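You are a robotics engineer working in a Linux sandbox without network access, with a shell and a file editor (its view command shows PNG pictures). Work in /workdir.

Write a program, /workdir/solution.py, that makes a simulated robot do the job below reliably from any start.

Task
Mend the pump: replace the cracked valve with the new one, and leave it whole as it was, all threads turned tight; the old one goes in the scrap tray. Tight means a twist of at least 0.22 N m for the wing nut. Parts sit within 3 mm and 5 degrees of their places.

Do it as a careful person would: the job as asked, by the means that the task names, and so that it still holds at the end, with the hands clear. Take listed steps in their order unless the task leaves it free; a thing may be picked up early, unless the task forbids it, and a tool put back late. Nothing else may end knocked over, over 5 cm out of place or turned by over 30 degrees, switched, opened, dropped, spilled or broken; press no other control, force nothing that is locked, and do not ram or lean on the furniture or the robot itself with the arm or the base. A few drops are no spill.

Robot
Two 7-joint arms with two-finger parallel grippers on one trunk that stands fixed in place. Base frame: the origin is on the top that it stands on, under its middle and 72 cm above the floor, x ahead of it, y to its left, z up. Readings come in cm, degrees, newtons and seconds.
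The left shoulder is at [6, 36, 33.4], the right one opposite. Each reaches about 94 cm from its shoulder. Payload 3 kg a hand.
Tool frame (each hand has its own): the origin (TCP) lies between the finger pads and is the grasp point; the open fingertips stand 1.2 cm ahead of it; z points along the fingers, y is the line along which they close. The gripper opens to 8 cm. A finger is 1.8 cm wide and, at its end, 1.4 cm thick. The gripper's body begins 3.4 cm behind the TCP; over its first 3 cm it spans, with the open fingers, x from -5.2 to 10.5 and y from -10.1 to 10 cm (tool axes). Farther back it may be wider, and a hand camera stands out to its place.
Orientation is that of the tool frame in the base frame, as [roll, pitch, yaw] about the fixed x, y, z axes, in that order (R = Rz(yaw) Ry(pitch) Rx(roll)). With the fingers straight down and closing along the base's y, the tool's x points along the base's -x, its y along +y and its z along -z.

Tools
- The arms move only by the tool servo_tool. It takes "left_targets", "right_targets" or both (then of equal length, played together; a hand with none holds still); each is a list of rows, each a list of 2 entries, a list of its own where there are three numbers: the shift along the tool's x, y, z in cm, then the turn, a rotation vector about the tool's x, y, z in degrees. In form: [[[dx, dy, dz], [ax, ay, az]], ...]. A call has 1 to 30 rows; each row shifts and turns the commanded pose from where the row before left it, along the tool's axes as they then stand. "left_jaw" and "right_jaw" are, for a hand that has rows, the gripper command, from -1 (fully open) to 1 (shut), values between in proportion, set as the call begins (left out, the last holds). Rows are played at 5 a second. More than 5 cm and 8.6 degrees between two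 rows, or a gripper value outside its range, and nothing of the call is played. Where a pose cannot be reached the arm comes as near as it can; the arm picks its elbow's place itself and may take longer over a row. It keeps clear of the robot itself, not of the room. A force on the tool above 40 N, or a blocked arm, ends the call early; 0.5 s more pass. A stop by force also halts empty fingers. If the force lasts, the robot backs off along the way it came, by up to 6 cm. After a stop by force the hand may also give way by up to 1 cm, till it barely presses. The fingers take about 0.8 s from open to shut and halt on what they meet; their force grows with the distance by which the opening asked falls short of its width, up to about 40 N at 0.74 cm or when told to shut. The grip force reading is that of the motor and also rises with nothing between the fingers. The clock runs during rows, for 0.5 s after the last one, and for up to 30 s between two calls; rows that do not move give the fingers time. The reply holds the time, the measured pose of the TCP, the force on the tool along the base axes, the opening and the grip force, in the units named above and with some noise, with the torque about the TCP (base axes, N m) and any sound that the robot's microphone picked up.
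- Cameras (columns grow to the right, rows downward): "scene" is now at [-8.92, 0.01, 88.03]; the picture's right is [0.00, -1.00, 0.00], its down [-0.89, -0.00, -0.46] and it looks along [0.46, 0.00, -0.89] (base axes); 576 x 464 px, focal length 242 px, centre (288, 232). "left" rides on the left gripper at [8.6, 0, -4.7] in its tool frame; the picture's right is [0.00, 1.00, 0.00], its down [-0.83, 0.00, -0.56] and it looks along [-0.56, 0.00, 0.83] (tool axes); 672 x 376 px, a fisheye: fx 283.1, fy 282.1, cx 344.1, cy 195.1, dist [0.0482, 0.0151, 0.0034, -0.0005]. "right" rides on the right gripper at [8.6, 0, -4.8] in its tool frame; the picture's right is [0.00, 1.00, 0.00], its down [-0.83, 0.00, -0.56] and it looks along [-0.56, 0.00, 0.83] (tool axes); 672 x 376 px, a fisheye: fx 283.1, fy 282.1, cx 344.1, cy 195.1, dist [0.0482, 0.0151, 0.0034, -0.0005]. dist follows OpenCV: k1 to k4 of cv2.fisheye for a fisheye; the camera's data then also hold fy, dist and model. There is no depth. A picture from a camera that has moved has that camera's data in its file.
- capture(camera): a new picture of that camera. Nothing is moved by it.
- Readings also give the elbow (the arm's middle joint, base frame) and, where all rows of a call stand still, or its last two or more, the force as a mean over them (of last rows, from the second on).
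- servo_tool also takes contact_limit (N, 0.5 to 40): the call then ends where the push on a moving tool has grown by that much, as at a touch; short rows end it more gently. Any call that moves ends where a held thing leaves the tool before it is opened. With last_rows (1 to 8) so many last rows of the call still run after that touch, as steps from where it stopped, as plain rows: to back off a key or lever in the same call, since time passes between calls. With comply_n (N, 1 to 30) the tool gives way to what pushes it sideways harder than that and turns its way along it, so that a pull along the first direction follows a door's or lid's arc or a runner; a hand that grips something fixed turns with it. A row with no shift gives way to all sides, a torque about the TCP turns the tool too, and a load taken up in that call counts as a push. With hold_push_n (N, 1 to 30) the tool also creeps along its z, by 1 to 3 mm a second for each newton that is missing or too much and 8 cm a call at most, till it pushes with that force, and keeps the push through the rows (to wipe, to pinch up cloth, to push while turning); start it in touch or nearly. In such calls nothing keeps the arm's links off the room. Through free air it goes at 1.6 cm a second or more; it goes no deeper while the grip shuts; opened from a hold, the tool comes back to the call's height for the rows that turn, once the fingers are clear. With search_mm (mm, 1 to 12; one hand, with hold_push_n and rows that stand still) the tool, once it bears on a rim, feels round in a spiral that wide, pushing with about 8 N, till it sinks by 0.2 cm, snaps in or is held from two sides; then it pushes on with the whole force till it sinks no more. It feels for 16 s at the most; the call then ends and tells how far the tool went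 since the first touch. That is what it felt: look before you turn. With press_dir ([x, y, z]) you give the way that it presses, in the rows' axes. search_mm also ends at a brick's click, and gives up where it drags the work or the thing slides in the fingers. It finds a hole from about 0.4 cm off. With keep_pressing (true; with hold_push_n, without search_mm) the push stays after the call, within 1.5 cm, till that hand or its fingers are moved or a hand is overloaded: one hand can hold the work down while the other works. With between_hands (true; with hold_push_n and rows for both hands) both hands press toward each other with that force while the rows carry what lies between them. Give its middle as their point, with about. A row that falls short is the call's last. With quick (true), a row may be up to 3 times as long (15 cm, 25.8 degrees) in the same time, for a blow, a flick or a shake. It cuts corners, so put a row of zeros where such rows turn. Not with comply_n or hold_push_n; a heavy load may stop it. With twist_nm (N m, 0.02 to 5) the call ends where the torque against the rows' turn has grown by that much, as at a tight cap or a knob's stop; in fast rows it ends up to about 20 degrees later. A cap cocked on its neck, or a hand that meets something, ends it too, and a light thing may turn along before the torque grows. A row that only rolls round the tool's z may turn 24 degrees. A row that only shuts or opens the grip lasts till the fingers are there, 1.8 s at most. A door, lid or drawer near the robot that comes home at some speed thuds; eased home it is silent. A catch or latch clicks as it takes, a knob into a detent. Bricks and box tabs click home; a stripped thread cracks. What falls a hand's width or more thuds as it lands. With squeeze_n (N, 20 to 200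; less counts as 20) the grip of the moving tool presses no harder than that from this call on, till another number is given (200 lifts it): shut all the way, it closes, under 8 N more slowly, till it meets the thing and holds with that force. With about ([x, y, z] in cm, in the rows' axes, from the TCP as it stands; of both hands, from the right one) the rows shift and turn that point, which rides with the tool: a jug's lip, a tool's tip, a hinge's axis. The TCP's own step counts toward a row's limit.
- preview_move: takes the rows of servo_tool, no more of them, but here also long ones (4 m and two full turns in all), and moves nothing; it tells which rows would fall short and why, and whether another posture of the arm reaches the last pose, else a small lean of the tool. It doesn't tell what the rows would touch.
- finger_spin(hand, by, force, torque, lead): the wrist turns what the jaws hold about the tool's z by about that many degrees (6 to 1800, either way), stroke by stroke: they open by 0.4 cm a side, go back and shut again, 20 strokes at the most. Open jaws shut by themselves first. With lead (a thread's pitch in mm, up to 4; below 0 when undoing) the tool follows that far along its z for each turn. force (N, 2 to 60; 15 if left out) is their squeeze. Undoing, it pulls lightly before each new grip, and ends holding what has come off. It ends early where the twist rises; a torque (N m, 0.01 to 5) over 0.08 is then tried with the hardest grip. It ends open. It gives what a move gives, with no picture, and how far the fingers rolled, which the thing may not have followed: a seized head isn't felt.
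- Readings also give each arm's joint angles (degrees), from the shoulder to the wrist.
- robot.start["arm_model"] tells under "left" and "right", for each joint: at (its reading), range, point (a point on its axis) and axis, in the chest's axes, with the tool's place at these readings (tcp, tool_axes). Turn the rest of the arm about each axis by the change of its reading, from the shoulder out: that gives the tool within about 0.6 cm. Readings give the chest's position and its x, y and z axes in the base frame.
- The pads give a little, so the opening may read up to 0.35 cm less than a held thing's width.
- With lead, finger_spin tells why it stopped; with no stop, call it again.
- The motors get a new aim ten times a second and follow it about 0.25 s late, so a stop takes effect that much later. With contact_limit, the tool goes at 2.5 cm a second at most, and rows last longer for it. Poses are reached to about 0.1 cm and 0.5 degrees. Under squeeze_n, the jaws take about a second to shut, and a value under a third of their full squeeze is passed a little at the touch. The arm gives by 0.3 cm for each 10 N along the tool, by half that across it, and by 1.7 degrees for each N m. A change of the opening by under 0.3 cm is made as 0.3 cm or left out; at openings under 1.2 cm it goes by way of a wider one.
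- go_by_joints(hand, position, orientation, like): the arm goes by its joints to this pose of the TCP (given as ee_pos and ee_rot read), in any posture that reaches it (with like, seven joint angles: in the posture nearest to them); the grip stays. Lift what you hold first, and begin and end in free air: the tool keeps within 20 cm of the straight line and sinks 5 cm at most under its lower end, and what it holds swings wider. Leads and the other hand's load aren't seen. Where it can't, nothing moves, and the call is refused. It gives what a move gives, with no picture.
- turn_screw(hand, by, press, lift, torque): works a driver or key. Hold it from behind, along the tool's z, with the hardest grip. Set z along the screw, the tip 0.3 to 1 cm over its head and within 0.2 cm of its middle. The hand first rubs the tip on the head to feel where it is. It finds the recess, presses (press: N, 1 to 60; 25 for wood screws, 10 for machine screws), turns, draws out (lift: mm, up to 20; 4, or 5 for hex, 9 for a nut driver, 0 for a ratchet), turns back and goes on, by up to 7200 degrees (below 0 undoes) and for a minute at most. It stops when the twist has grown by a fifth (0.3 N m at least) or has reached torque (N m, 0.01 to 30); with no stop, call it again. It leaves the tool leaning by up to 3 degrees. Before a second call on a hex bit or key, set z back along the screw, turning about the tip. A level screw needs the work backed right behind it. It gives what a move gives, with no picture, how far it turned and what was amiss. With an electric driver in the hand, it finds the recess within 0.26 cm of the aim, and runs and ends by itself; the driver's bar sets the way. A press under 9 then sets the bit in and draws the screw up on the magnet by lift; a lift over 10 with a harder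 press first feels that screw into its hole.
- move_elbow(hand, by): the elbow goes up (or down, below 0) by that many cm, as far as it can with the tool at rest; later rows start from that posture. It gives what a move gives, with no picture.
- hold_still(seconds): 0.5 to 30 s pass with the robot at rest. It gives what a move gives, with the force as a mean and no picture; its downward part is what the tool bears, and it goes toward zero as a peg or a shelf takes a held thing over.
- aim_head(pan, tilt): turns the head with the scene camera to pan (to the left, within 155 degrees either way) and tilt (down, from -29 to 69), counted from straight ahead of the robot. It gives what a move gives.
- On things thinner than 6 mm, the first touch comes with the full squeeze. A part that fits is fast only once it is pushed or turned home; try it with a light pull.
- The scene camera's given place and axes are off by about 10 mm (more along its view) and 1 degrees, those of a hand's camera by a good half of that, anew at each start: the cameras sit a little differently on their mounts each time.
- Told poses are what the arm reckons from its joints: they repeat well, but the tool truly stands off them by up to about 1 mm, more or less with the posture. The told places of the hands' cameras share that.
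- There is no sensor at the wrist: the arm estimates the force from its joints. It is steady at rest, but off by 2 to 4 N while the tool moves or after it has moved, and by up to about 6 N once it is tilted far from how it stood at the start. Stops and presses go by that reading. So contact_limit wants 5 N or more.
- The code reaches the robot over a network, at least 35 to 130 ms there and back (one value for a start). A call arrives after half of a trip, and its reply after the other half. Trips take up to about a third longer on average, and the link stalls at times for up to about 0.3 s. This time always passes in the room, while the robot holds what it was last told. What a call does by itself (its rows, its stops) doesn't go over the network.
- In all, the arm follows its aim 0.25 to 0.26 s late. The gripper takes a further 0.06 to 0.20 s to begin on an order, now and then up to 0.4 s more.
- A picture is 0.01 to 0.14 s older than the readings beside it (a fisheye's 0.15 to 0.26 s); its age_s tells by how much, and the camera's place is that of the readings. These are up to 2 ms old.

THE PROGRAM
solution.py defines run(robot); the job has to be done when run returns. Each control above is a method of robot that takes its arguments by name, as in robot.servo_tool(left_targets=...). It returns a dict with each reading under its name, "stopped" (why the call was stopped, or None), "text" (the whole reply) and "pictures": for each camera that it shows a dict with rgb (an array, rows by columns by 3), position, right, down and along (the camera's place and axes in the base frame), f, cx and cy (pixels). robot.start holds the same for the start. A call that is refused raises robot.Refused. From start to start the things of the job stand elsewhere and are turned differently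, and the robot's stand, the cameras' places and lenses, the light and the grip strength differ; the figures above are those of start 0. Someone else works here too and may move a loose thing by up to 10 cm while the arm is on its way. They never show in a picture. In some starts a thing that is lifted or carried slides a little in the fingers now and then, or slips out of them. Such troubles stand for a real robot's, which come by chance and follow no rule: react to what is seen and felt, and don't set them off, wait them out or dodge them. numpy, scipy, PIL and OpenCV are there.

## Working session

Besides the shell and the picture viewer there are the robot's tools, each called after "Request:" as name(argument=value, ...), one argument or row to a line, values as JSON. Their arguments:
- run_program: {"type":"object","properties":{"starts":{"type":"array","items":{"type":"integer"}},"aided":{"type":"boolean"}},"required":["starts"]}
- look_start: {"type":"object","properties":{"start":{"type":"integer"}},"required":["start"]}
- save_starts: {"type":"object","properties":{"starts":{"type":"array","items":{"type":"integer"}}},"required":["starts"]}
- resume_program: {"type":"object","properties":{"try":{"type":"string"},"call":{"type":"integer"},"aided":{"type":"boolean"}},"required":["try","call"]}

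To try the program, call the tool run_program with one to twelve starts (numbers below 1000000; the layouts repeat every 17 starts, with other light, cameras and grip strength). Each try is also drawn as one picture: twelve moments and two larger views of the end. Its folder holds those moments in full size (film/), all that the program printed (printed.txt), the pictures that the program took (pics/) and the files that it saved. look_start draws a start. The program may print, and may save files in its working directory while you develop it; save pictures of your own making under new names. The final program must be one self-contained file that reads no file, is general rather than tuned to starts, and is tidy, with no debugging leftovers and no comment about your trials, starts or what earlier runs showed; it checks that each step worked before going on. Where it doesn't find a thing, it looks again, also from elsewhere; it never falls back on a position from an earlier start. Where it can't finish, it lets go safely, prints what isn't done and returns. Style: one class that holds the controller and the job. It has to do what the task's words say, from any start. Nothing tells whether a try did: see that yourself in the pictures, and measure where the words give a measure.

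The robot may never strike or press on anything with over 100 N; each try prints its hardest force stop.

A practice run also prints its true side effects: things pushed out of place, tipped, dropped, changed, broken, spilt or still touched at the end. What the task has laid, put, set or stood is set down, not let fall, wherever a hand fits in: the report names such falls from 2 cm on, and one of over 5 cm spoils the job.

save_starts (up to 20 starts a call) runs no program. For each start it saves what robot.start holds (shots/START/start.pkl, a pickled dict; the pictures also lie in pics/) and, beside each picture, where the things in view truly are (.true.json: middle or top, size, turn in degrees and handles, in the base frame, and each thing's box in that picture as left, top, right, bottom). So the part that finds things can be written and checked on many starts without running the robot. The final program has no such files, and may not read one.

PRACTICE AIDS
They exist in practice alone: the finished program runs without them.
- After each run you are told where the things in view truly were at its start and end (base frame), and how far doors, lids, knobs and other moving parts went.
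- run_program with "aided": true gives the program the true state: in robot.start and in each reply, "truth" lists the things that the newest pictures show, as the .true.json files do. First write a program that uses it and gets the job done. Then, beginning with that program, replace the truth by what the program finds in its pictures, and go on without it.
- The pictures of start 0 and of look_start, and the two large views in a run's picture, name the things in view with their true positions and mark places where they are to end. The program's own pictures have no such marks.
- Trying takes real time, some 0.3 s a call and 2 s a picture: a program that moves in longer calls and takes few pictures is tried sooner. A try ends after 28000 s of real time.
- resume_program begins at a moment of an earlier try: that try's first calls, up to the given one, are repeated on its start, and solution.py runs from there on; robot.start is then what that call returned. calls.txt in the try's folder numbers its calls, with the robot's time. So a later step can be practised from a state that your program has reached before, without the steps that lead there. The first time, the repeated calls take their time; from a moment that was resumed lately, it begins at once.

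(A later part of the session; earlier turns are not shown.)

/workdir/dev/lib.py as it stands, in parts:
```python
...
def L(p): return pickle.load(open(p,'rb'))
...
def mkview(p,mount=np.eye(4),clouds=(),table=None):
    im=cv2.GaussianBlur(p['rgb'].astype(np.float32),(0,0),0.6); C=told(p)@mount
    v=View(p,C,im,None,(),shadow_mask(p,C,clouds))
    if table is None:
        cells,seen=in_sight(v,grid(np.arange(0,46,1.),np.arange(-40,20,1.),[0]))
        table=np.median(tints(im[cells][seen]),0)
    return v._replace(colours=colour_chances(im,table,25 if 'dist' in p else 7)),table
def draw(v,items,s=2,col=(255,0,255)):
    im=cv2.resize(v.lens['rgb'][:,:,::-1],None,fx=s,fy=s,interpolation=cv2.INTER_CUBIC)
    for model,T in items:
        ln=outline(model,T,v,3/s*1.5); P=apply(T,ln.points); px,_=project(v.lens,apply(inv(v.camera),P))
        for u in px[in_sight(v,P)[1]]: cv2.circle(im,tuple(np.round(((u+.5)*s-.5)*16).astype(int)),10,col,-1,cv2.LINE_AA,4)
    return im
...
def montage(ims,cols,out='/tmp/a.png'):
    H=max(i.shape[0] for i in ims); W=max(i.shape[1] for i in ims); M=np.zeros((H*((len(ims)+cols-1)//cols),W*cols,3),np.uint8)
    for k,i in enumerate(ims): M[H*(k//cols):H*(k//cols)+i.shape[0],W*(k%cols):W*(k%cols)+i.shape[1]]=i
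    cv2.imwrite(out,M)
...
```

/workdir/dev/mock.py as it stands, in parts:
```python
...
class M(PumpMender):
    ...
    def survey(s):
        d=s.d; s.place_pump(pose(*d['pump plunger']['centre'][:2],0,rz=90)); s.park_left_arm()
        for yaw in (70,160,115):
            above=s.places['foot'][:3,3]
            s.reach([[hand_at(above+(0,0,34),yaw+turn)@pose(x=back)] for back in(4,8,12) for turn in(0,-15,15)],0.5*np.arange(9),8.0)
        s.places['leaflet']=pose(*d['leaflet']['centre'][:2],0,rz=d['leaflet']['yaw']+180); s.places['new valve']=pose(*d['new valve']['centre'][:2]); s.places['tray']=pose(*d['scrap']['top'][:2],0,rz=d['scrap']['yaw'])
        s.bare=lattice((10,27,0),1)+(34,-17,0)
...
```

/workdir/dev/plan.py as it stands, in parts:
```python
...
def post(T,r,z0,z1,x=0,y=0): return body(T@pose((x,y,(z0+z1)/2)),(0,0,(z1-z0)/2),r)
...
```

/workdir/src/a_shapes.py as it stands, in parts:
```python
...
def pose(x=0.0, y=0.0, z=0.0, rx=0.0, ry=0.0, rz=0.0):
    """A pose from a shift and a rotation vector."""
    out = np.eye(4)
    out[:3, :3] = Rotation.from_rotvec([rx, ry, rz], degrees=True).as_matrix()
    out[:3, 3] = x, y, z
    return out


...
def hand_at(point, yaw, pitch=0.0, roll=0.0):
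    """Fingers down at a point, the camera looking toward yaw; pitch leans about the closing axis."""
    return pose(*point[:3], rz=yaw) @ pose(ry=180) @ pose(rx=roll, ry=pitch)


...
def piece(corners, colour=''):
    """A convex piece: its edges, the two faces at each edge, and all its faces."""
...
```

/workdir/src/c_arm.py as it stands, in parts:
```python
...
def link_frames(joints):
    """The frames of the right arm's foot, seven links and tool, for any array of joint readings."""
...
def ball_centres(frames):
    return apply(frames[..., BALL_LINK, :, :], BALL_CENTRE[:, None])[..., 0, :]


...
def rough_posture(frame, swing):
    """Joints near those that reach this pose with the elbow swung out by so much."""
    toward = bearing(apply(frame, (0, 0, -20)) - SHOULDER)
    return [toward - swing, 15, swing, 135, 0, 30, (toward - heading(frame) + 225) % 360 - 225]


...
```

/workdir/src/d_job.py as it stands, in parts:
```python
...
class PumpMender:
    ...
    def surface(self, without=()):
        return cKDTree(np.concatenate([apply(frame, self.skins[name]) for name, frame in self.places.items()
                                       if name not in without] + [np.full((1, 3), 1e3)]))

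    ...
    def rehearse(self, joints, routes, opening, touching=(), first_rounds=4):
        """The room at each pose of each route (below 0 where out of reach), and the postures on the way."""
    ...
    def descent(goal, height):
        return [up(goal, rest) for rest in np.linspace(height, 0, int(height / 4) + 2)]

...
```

```bash
cd /workdir; cat > /tmp/t.py <<'E'
import sys; sys.argv=['x']; exec(open('/workdir/dev/mock.py').read().split("if __name__")[0])
def parts(m,q):
    F=link_frames(q); b=ball_centres(F); o=BALL_LINK>=3; idx=np.where(o)[0]; left=ball_centres(MIRROR@link_frames(m.state['left_joint angles']))
    e=m.surface().query(b[o])[0]-BALL_RADIUS[o]; ms=MAST_SURFACE.query(b[o])[0]-BALL_RADIUS[o]; l=(np.linalg.norm(b[o][:,None]-left,axis=2)-BALL_RADIUS).min(1)-BALL_RADIUS[o]
    return ' '.join(f'{n} {x.min():.1f} (L{BALL_LINK[idx[x.argmin()]]} {BALL_CENTRE[idx[x.argmin()]]})' for n,x in(('env',e),('mast',ms),('left',l)))
for i,W in ((13,[(180,0,0),(210,0,0),(180,-20,0),(200,-20,0),(180,-35,0),(340,20,0),(320,40,0),(0,30,0)]),(14,[(120,-20,0),(110,-20,0),(100,-20,-10),(110,-30,-10),(130,-30,0),(60,0,0),(100,0,0)])):
    m=M(i); m.survey()
    for n in ('plunger','near nut','far nut','barrel','old valve'): m.places.pop(n)
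    V=m.places['new valve']
    for w in W:
        r=m.descent(V@hand_at((0,0,2.35),*w),8); rooms,post=m.rehearse(np.array([rough_posture(r[0],0)]),[r],3.8,['new valve'],25)
        print(i,w,rooms[0],post[0,-1].round(),parts(m,post[0,-1]))
E
python /tmp/t.py; cat > /tmp/t2.py <<'E'
exec(open('/workdir/dev/lib.py').read())
ims=[]
mount=pose(0.07,-0.29,0.99,0.04,0.22,0.14)
for f in ('b0','b2','b5','s2','n0d','s0'):
    v=mkview(L(f'/workdir/runs/010_start0/{f}.pkl'),mount)[0]; ims.append(draw(v,[([piece(c) for c in MAST],np.eye(4))],2)[:500,640:])
montage(ims,3)
E
python /tmp/t2.py; grep -h "v13" runs/011*/printed.txt | cut -c1-150
```

```text
13 (180, 0, 0) [ 1.7 -0.5 -1.4 -1.5] [ 85.  19.   0. 156.   0.   5. -95.] env 3.6 (L8 [ 0.   0.  -5.9]) mast -1.8 (L8 [-3.9  0.  -7. ]) left 16.3 (L8 [ 0.  -7.7 -5.9])
13 (210, 0, 0) [ 1.7 -0.4 -1.2 -1.2] [  85.   19.    0.  156.    0.    5. -125.] env 3.6 (L8 [ 0.   0.  -5.9]) mast -1.5 (L8 [-3.9  0.  -5.2]) left 16.2 (L8 [ 0.  -7.7 -5.9])
13 (180, -20, 0) [ 2.   0.5 -1.9 -1.9] [  66.   20.   17.  151.   48.   19. -145.] env 2.1 (L7 [5.5 5.5 8.5]) mast -2.2 (L8 [-3.9  0.  -5.2]) left 16.7 (L5 [0. 8. 0.])
13 (200, -20, 0) [ 3.2  0.5 -1.8 -1.7] [  68.   20.   13.  149.   32.   25. -150.] env 3.3 (L8 [ 0.   0.  -5.9]) mast -2.0 (L8 [-3.9  0.  -5.2]) left 15.8 (L8 [ 0.  -7.7 -5.9])
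13 (180, -35, 0) [ 0.6  0.6 -0.3 -0.5] [  57.   23.   18.  146.   53.   34. -156.] env 1.0 (L7 [5.5 5.5 8.5]) mast -0.6 (L8 [-3.9  0.  -5.2]) left 16.3 (L5 [0. 8. 0.])
13 (340, 20, 0) [ 2.2  0.8  0.  -0.3] [ 65.  20.  21. 151.  68.  13.  37.] env 2.5 (L8 [ 0.   7.7 -5.9]) mast -0.6 (L8 [ 9.2  0.  -5.8]) left 15.8 (L5 [0. 8. 0.])
13 (320, 40, 0) [2.1 0.4 0.2 0.1] [ 51.  22.  25. 150. 104.  28.  11.] env 2.7 (L8 [-3.9  0.  -5.2]) mast -0.2 (L8 [ 9.2  0.  -5.8]) left 21.2 (L5 [0. 8. 0.])
13 (0, 30, 0) [ 1.4  1.4  1.3 -1.3] [ 60.  22.  18. 148.  52.  29.  27.] env 1.8 (L8 [ 0.   7.5 -8.2]) mast -1.6 (L8 [ 9.2  0.  -5.8]) left 16.0 (L5 [0. 8. 0.])
14 (120, -20, 0) [ 0.2 -0.1 -0.1 -0.1] [ 81.  37.  16. 127.  19.  -1. -47.] env 0.3 (L7 [5.5 5.5 8.5]) mast 1.1 (L5 [  0.    6.5 -14. ]) left 1.9 (L8 [-3.9  0.  -5.2])
14 (110, -20, 0) [-1.1 -0.7 -0.5 -0.3] [ 85.  37.  11. 128.  11.  -4. -28.] env 0.1 (L7 [5.5 5.5 8.5]) mast -0.4 (L5 [  0.    6.5 -14. ]) left 1.7 (L8 [-3.9  0.  -5.2])
14 (100, -20, -10) [-1.4 -1.4 -1.4 -1.4] [ 75.  39.  22. 126.  27.  -1. -37.] env -1.0 (L7 [5.5 5.5 8.5]) mast 2.3 (L6 [0. 0. 0.]) left 1.4 (L8 [-3.9  0.  -5.2])
14 (110, -30, -10) [-2.  -2.  -2.  -2.1] [ 55.  48.  43. 126.  41. -11. -71.] env -1.7 (L7 [5.5 5.5 8.5]) mast 2.0 (L6 [0. 0. 0.]) left 2.3 (L8 [-3.9  0.  -5.2])
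14 (130, -30, 0) [-1.  -1.  -1.3 -2.2] [ 59.  45.  39. 126.  39.  -8. -87.] env -1.8 (L8 [ 9.2  0.  -5.8]) mast 2.3 (L6 [0. 0. 0.]) left 1.8 (L8 [ 0.  -7.7 -5.9])
14 (60, 0, 0) [-2.6 -2.5 -1.8 -2. ] [ 96.  37.   0. 117.   0.  26.  36.] env 0.9 (L8 [ 0.  -7.7 -5.9]) mast 0.6 (L5 [  0.   3. -18.]) left -0.2 (L8 [-3.9  0.  -5.2])
14 (100, 0, 0) [-2.6 -2.5 -1.8 -2.3] [ 96.  37.   0. 117.   0.  26.  -4.] env 1.4 (L8 [ 0.  -7.5 -8.2]) mast 0.6 (L5 [  0.   3. -18.]) left -0.5 (L8 [-3.9  0.  -5.2])
PV ('v13', 0, 0) 6 right hand would fall short: row 5, 6 (row 5: the arm would meet the robot's body; short by 1.2 cm and 0.0 degrees; no clear postur
PV ('v13', 0, 20) 6 every row is in reach
PV ('v13', 0, -20) 6 right hand would fall short: row 4, 5, 6 (row 4: the arm would meet the robot's body; short by 0.4 cm and 0.0 degrees; no clear p
PV ('v13', 0, -35) 6 right hand would fall short: row 4, 5, 6 (row 4: the arm would meet the robot's body; short by 7.0 cm and 0.0 degrees; no clear p
PV ('v13', 20, 0) 5 right hand would fall short: row 4, 5 (row 4: the arm would meet the robot's body; short by 0.7 cm and 0.0 degrees; no clear postu
PV ('v13', 20, 20) 5 every row is in reach
PV ('v13', 20, -20) 5 right hand would fall short: row 4, 5 (row 4: the arm would meet the robot's body; short by 8.1 cm and 0.0 degrees; no clear pos
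PV ('v13', 20, -35) 5 right hand would fall short: row 3, 4, 5 (row 3: the arm would meet the robot's body; short by 1.9 cm and 0.0 degrees; no clear 
PV ('v13', 40, 0) 5 every row is in reach
PV ('v13', 40, 20) 5 every row is in reach
PV ('v13', 40, -20) 5 right hand would fall short: row 5 (row 5: the arm would meet the robot's body; short by 1.6 cm and 0.0 degrees; no clear postur
PV ('v13', 40, -35) 5 right hand would fall short: row 5 (row 5: the arm would meet the robot's body; short by 5.1 cm and 0.0 degrees; no clear postur
PV ('v13', 140, 0) 5 right hand would fall short: row 5 (row 5: the arm would meet the robot's body; short by 0.7 cm and 0.0 degrees; no clear posture
PV ('v13', 140, 20) 5 right hand would fall short: row 4, 5 (row 4: the arm would meet the robot's body; short by 3.2 cm and 0.0 degrees; no clear pos
PV ('v13', 140, -20) 5 every row is in reach
PV ('v13', 140, -35) 5 every row is in reach
PV ('v13', 160, 0) 5 every row is in reach
PV ('v13', 160, 20) 5 right hand would fall short: row 5 (row 5: the arm would meet the robot's body; short by 0.4 cm and 0.0 degrees; no clear postur
PV ('v13', 160, -20) 5 every row is in reach
PV ('v13', 160, -35) 5 every row is in reach
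PV ('v13', 180, 0) 6 every row is in reach
PV ('v13', 180, 20) 6 right hand would fall short: row 6 (row 6: the arm would meet the robot's body; short by 3.9 cm and 0.0 degrees; no clear postur
PV ('v13', 180, -20) 6 every row is in reach
PV ('v13', 180, -35) 6 every row is in reach
PV ('v13', 200, 0) 6 every row is in reach
PV ('v13', 200, 20) 6 right hand would fall short: row 6 (row 6: the arm would meet the robot's body; short by 3.8 cm and 0.0 degrees; no clear postur
PV ('v13', 200, -20) 6 every row is in reach
PV ('v13', 200, -35) 6 every row is in reach
PV ('v13', 220, 0) 7 every row is in reach
PV ('v13', 220, 20) 7 right hand would fall short: row 7 (row 7: the arm would meet the robot's body; short by 1.6 cm and 0.0 degrees; no clear postur
PV ('v13', 220, -20) 7 every row is in reach
PV ('v13', 220, -35) 7 every row is in reach
```

View /tmp/a.png

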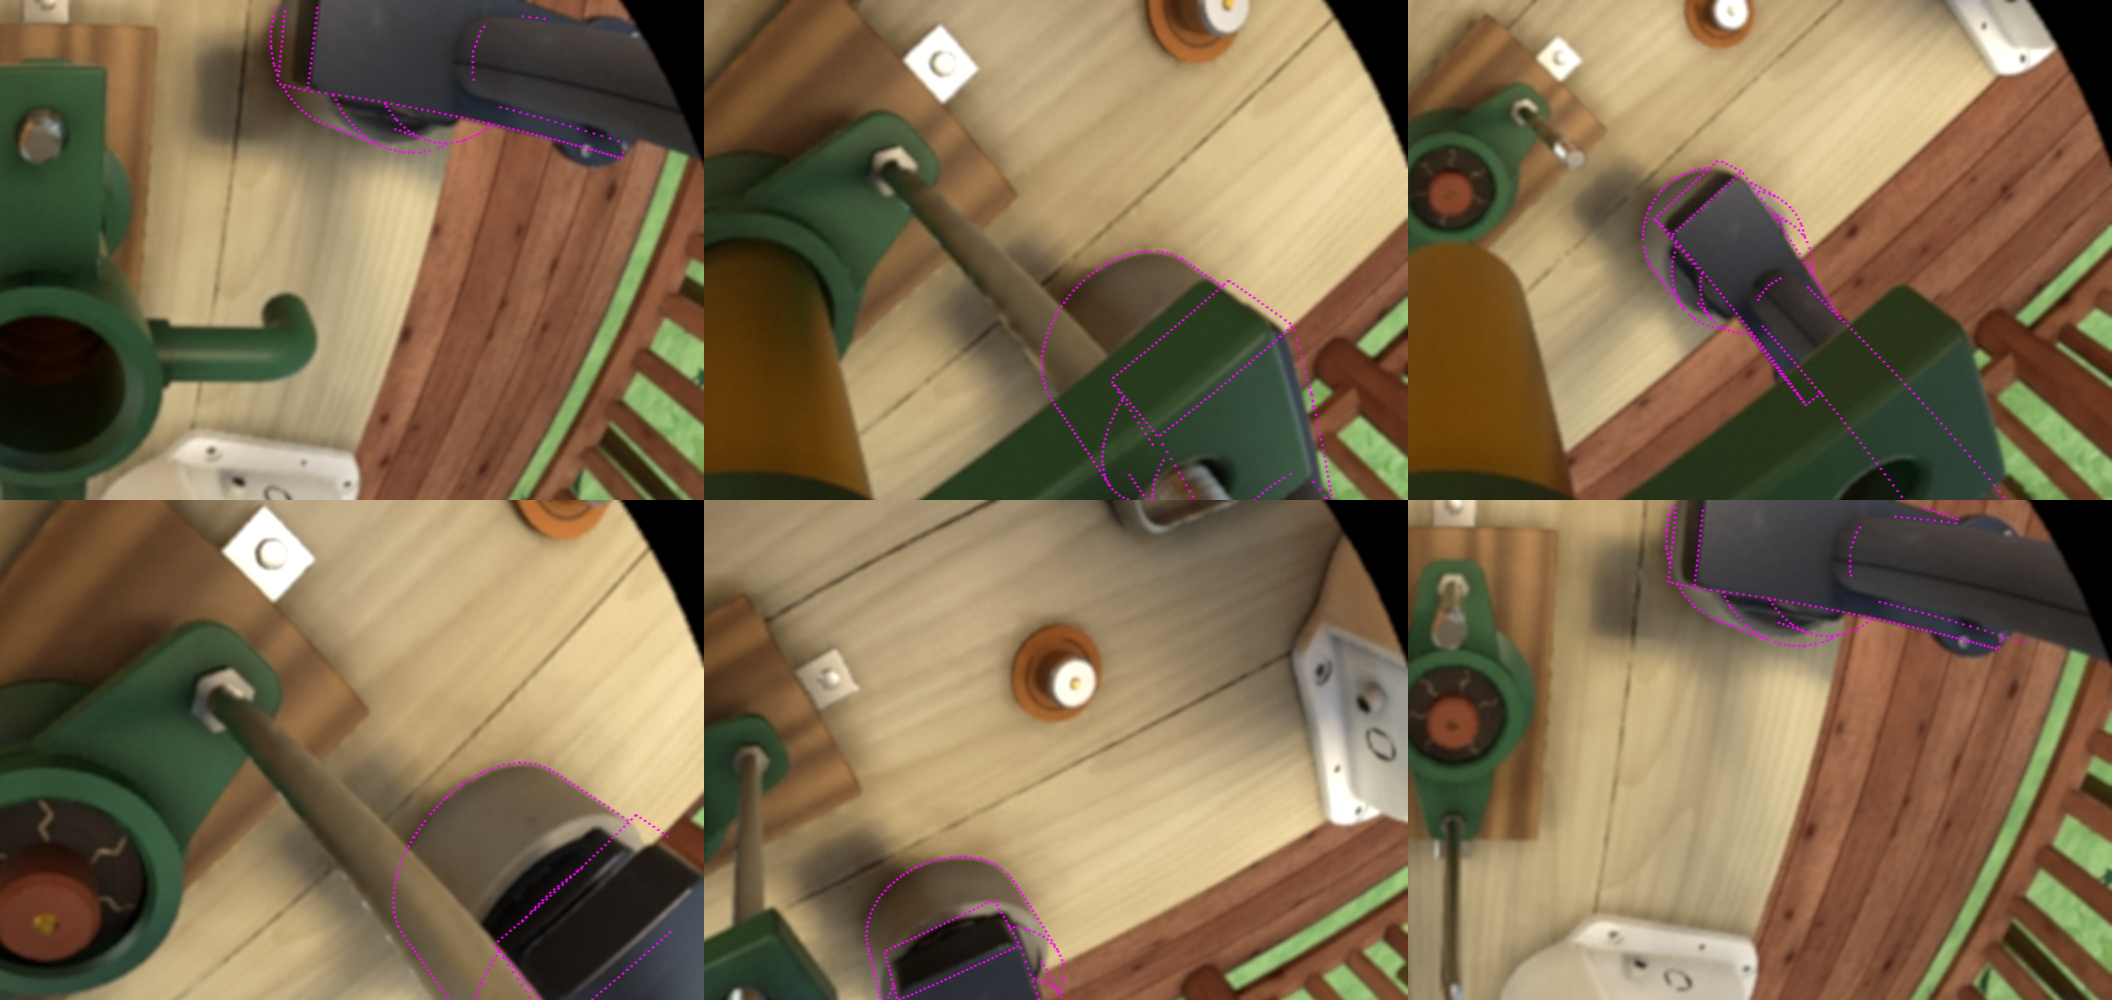

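```bash
cd /workdir; cat > /tmp/t2.py <<'E'
exec(open('/tmp/t.py').read().split("for i,W")[0])
for i in (13,14):
    m=M(i); m.survey()
    for n in ('plunger','near nut','far nut','barrel','old valve'): m.places.pop(n)
    V=m.places['new valve']
    ways=[(y,p,r) for y in range(0,360,6) for p in range(-30,66,5) for r in (-20,-10,0,10,20)]
    routes=[m.descent(V@hand_at((0,0,2.35),*w),7.9) for w in ways]
    for sw in ((0,) if i==13 else (0,30)):
        R=[];Q=[]
        for k in range(0,len(ways),1000):
            rooms,post=m.rehearse(np.array([rough_posture(r[0],sw) for r in routes[k:k+1000]]),routes[k:k+1000],3.8,['new valve'],25); R+=list(rooms.min(1)); Q+=list(post[:,-1])
        R=np.array(R)
        for f in (lambda w:w[2]==0,lambda w:abs(w[2])==10,lambda w:abs(w[2])==20):
            for k in np.argsort(-np.where([f(w) for w in ways],R,-99))[:3]: print(i,sw,ways[k],R[k].round(1),Q[k].round(),parts(m,Q[k]))
E
python /tmp/t2.py
```

```text
13 0 (312, 50, 0) 0.1 [ 43.  25.  26. 152. 114.  38.   2.] env 2.2 (L8 [-3.9  0.  -5.2]) mast -0.2 (L8 [ 9.2  0.  -5.8]) left 23.8 (L8 [ 9.2  0.  -5.8])
13 0 (330, 30, 0) 0.1 [ 57.  21.  24. 149.  88.  20.  22.] env 3.0 (L8 [ 0.   7.7 -5.9]) mast -0.2 (L8 [ 9.2  0.  -5.8]) left 16.7 (L5 [0. 8. 0.])
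13 0 (318, 50, 0) 0.1 [ 44.  25.  25. 151. 105.  38.   5.] env 2.2 (L8 [-3.9  0.  -5.2]) mast -0.2 (L8 [ 9.2  0.  -5.8]) left 23.9 (L8 [ 9.2  0.  -5.8])
13 0 (324, 45, 10) 0.7 [ 48.  25.  22. 148.  80.  38.  27.] env 2.4 (L8 [-3.9  0.  -5.2]) mast 0.4 (L8 [ 9.2  0.  -5.8]) left 21.1 (L5 [0. 8. 0.])
13 0 (330, 35, 10) 0.7 [ 55.  22.  21. 148.  69.  31.  38.] env 1.7 (L8 [ 0.   7.7 -5.9]) mast 0.4 (L8 [ 0.  -5.8 -5.9]) left 17.4 (L5 [0. 8. 0.])
13 0 (330, 40, 10) 0.7 [ 51.  24.  21. 147.  71.  35.  33.] env 1.9 (L8 [ 0.   7.7 -5.9]) mast 0.4 (L8 [ 9.2  0.  -5.8]) left 18.7 (L5 [0. 8. 0.])
13 0 (318, 45, 20) 0.6 [ 48.  26.  21. 146.  73.  42.  39.] env 1.7 (L8 [ 0.   7.7 -5.9]) mast 0.7 (L8 [ 0.  -5.8 -5.9]) left 21.3 (L5 [0. 8. 0.])
13 0 (66, 25, -20) 0.6 [ 64.  24.  12. 142.  30.  41. -16.] env 1.5 (L6 [8.8 0.  0. ]) mast 0.3 (L8 [ 0.   3.9 -5.9]) left 14.7 (L5 [0. 8. 0.])
13 0 (324, 35, 20) 0.6 [ 54.  24.  18. 146.  60.  38.  51.] env 1.0 (L8 [ 0.   7.7 -5.9]) mast 0.4 (L8 [ 0.  -7.7 -5.9]) left 17.5 (L5 [0. 8. 0.])
14 0 (120, -20, 0) -0.1 [ 81.  37.  16. 127.  19.  -1. -47.] env 0.3 (L7 [5.5 5.5 8.5]) mast 1.1 (L5 [  0.    6.5 -14. ]) left 1.9 (L8 [-3.9  0.  -5.2])
14 0 (120, -15, 0) -0.4 [ 87.  36.   9. 125.  13.   6. -39.] env 1.0 (L8 [ 9.2  0.  -5.8]) mast 0.7 (L5 [  0.    6.5 -14. ]) left 1.4 (L8 [-3.9  0.  -5.2])
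14 0 (114, -20, 0) -0.5 [ 83.  37.  13. 127.  14.  -3. -36.] env 0.0 (L7 [5.5 5.5 8.5]) mast 0.2 (L5 [  0.    6.5 -14. ]) left 1.8 (L8 [-3.9  0.  -5.2])
14 0 (120, -20, -10) -0.5 [ 75.  38.  21. 123.  35.  10. -63.] env -0.1 (L7 [5.5 5.5 8.5]) mast 4.4 (L5 [  0.   3. -18.]) left 1.3 (L8 [-3.9  0.  -5.2])
14 0 (312, 40, 10) -0.5 [ 54.  46.  40. 120.  72.  10.  58.] env -0.1 (L6 [8.8 3.9 0. ]) mast 6.6 (L8 [ 0.  -7.5 -8.2]) left 1.6 (L8 [ 0.   7.7 -5.9])
14 0 (312, 35, 10) -0.5 [ 59.  43.  36. 121.  62.  10.  72.] env 0.2 (L6 [8.8 0.  0. ]) mast 6.6 (L6 [0. 0. 0.]) left 1.3 (L8 [ 0.   7.7 -5.9])
14 0 (216, 5, 20) -0.8 [  84.   37.   13.  128.   14.   -4. -137.] env 0.3 (L8 [ 0.   7.5 -8.2]) mast -0.1 (L5 [  0.    6.5 -14. ]) left 1.0 (L8 [ 0.  -7.7 -5.9])
14 0 (36, -5, -20) -0.8 [ 84.  37.  13. 128.  14.  -4.  43.] env 0.3 (L8 [ 0.  -7.5 -8.2]) mast -0.1 (L5 [  0.    6.5 -14. ]) left 1.0 (L8 [ 0.   7.7 -5.9])
14 0 (42, -5, -20) -0.8 [ 81.  38.  16. 127.  18.  -3.  31.] env -0.4 (L8 [ 0.  -7.5 -8.2]) mast 0.9 (L5 [  0.    6.5 -14. ]) left 1.3 (L8 [ 0.   7.7 -5.9])
14 30 (120, -20, 0) -0.1 [ 75.  38.  17. 127. -10.  -1. -24.] env 0.3 (L7 [5.5 5.5 8.5]) mast -0.4 (L5 [ 0.   8.2 -8. ]) left 1.9 (L8 [-3.9  0.  -5.2])
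14 30 (120, -15, 0) -0.4 [ 76.  38.  16. 125. -16.   6. -17.] env 1.0 (L8 [ 9.2  0.  -5.8]) mast 0.0 (L5 [ 0.   8.2 -8. ]) left 1.4 (L8 [-3.9  0.  -5.2])
14 30 (114, -15, 0) -0.5 [ 78.  37.  13. 125. -18.   5.  -8.] env 0.7 (L7 [5.5 5.5 8.5]) mast -0.5 (L5 [ 0.   8.2 -8. ]) left 1.3 (L8 [-3.9  0.  -5.2])
14 30 (120, -20, -10) -0.5 [ 62.  41.  30. 125.   5.   7. -41.] env -0.1 (L7 [5.5 5.5 8.5]) mast 3.8 (L5 [ 0.   8.2 -8. ]) left 1.3 (L8 [-3.9  0.  -5.2])
14 30 (312, 35, 10) -0.5 [ 46.  51.  46. 126.  26.   2.  98.] env 0.1 (L6 [2.9 0.  0. ]) mast 5.1 (L6 [0. 0. 0.]) left 1.3 (L8 [ 0.   7.7 -5.9])
14 30 (258, 30, -10) -0.6 [115.  39. -23. 118. -88.   5. -72.] env 1.5 (L8 [ 0.   7.7 -5.9]) mast -0.9 (L4 [-8.2 10.   0. ]) left 1.4 (L8 [ 9.2  0.  -5.8])
14 30 (96, -25, 20) -0.2 [112.  38. -19. 118. -87.   9.  88.] env 2.9 (L5 [0.  5.5 0. ]) mast -0.2 (L4 [-8.2 10.   0. ]) left 2.1 (L8 [-3.9  0.  -5.2])
14 30 (108, -20, 20) -0.6 [115.  40. -25. 119. -78.   1.  68.] env 2.1 (L5 [0.  5.5 0. ]) mast -0.5 (L4 [-8.2 10.   0. ]) left 2.0 (L8 [-3.9  0.  -5.2])
14 30 (90, -30, 20) -0.7 [113.  38. -19. 118. -96.  13. 104.] env 2.8 (L8 [ 0.  -7.7 -5.9]) mast -1.0 (L4 [-8.2 10.   0. ]) left 2.5 (L8 [-3.9  0.  -5.2])
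```

```bash
cd /workdir; ls; ls src dev runs; wc -l src/*.py
```

```text
dev
pics
runs
shots
solution.py
src
start0
dev:
base.py
bundle.py
e1.py
e2.py
e3.py
e4.py
e5.py
e6.py
e7.py
e8.py
e9.py
f1.py
f2.py
f3.py
f4.py
geo.py
kin.py
lib.py
mock.py
plan.py
short.sh
t1.py
t2.py
t3.py
view.py
vis.py

runs:
002_start1
003_start0
004_start0
005_start0
006_start0
007_start0
008_start1
008_start12
008_start14
008_start4
009_start0
009_start17
009_start34
009_start51
010_start0
010_start17
010_start34
010_start51
011_start0
011_start17
011_start34

src:
a_shapes.py
b_vision.py
c_arm.py
d_job.py
  154 src/a_shapes.py
  193 src/b_vision.py
  109 src/c_arm.py
  656 src/d_job.py
 1112 total
```

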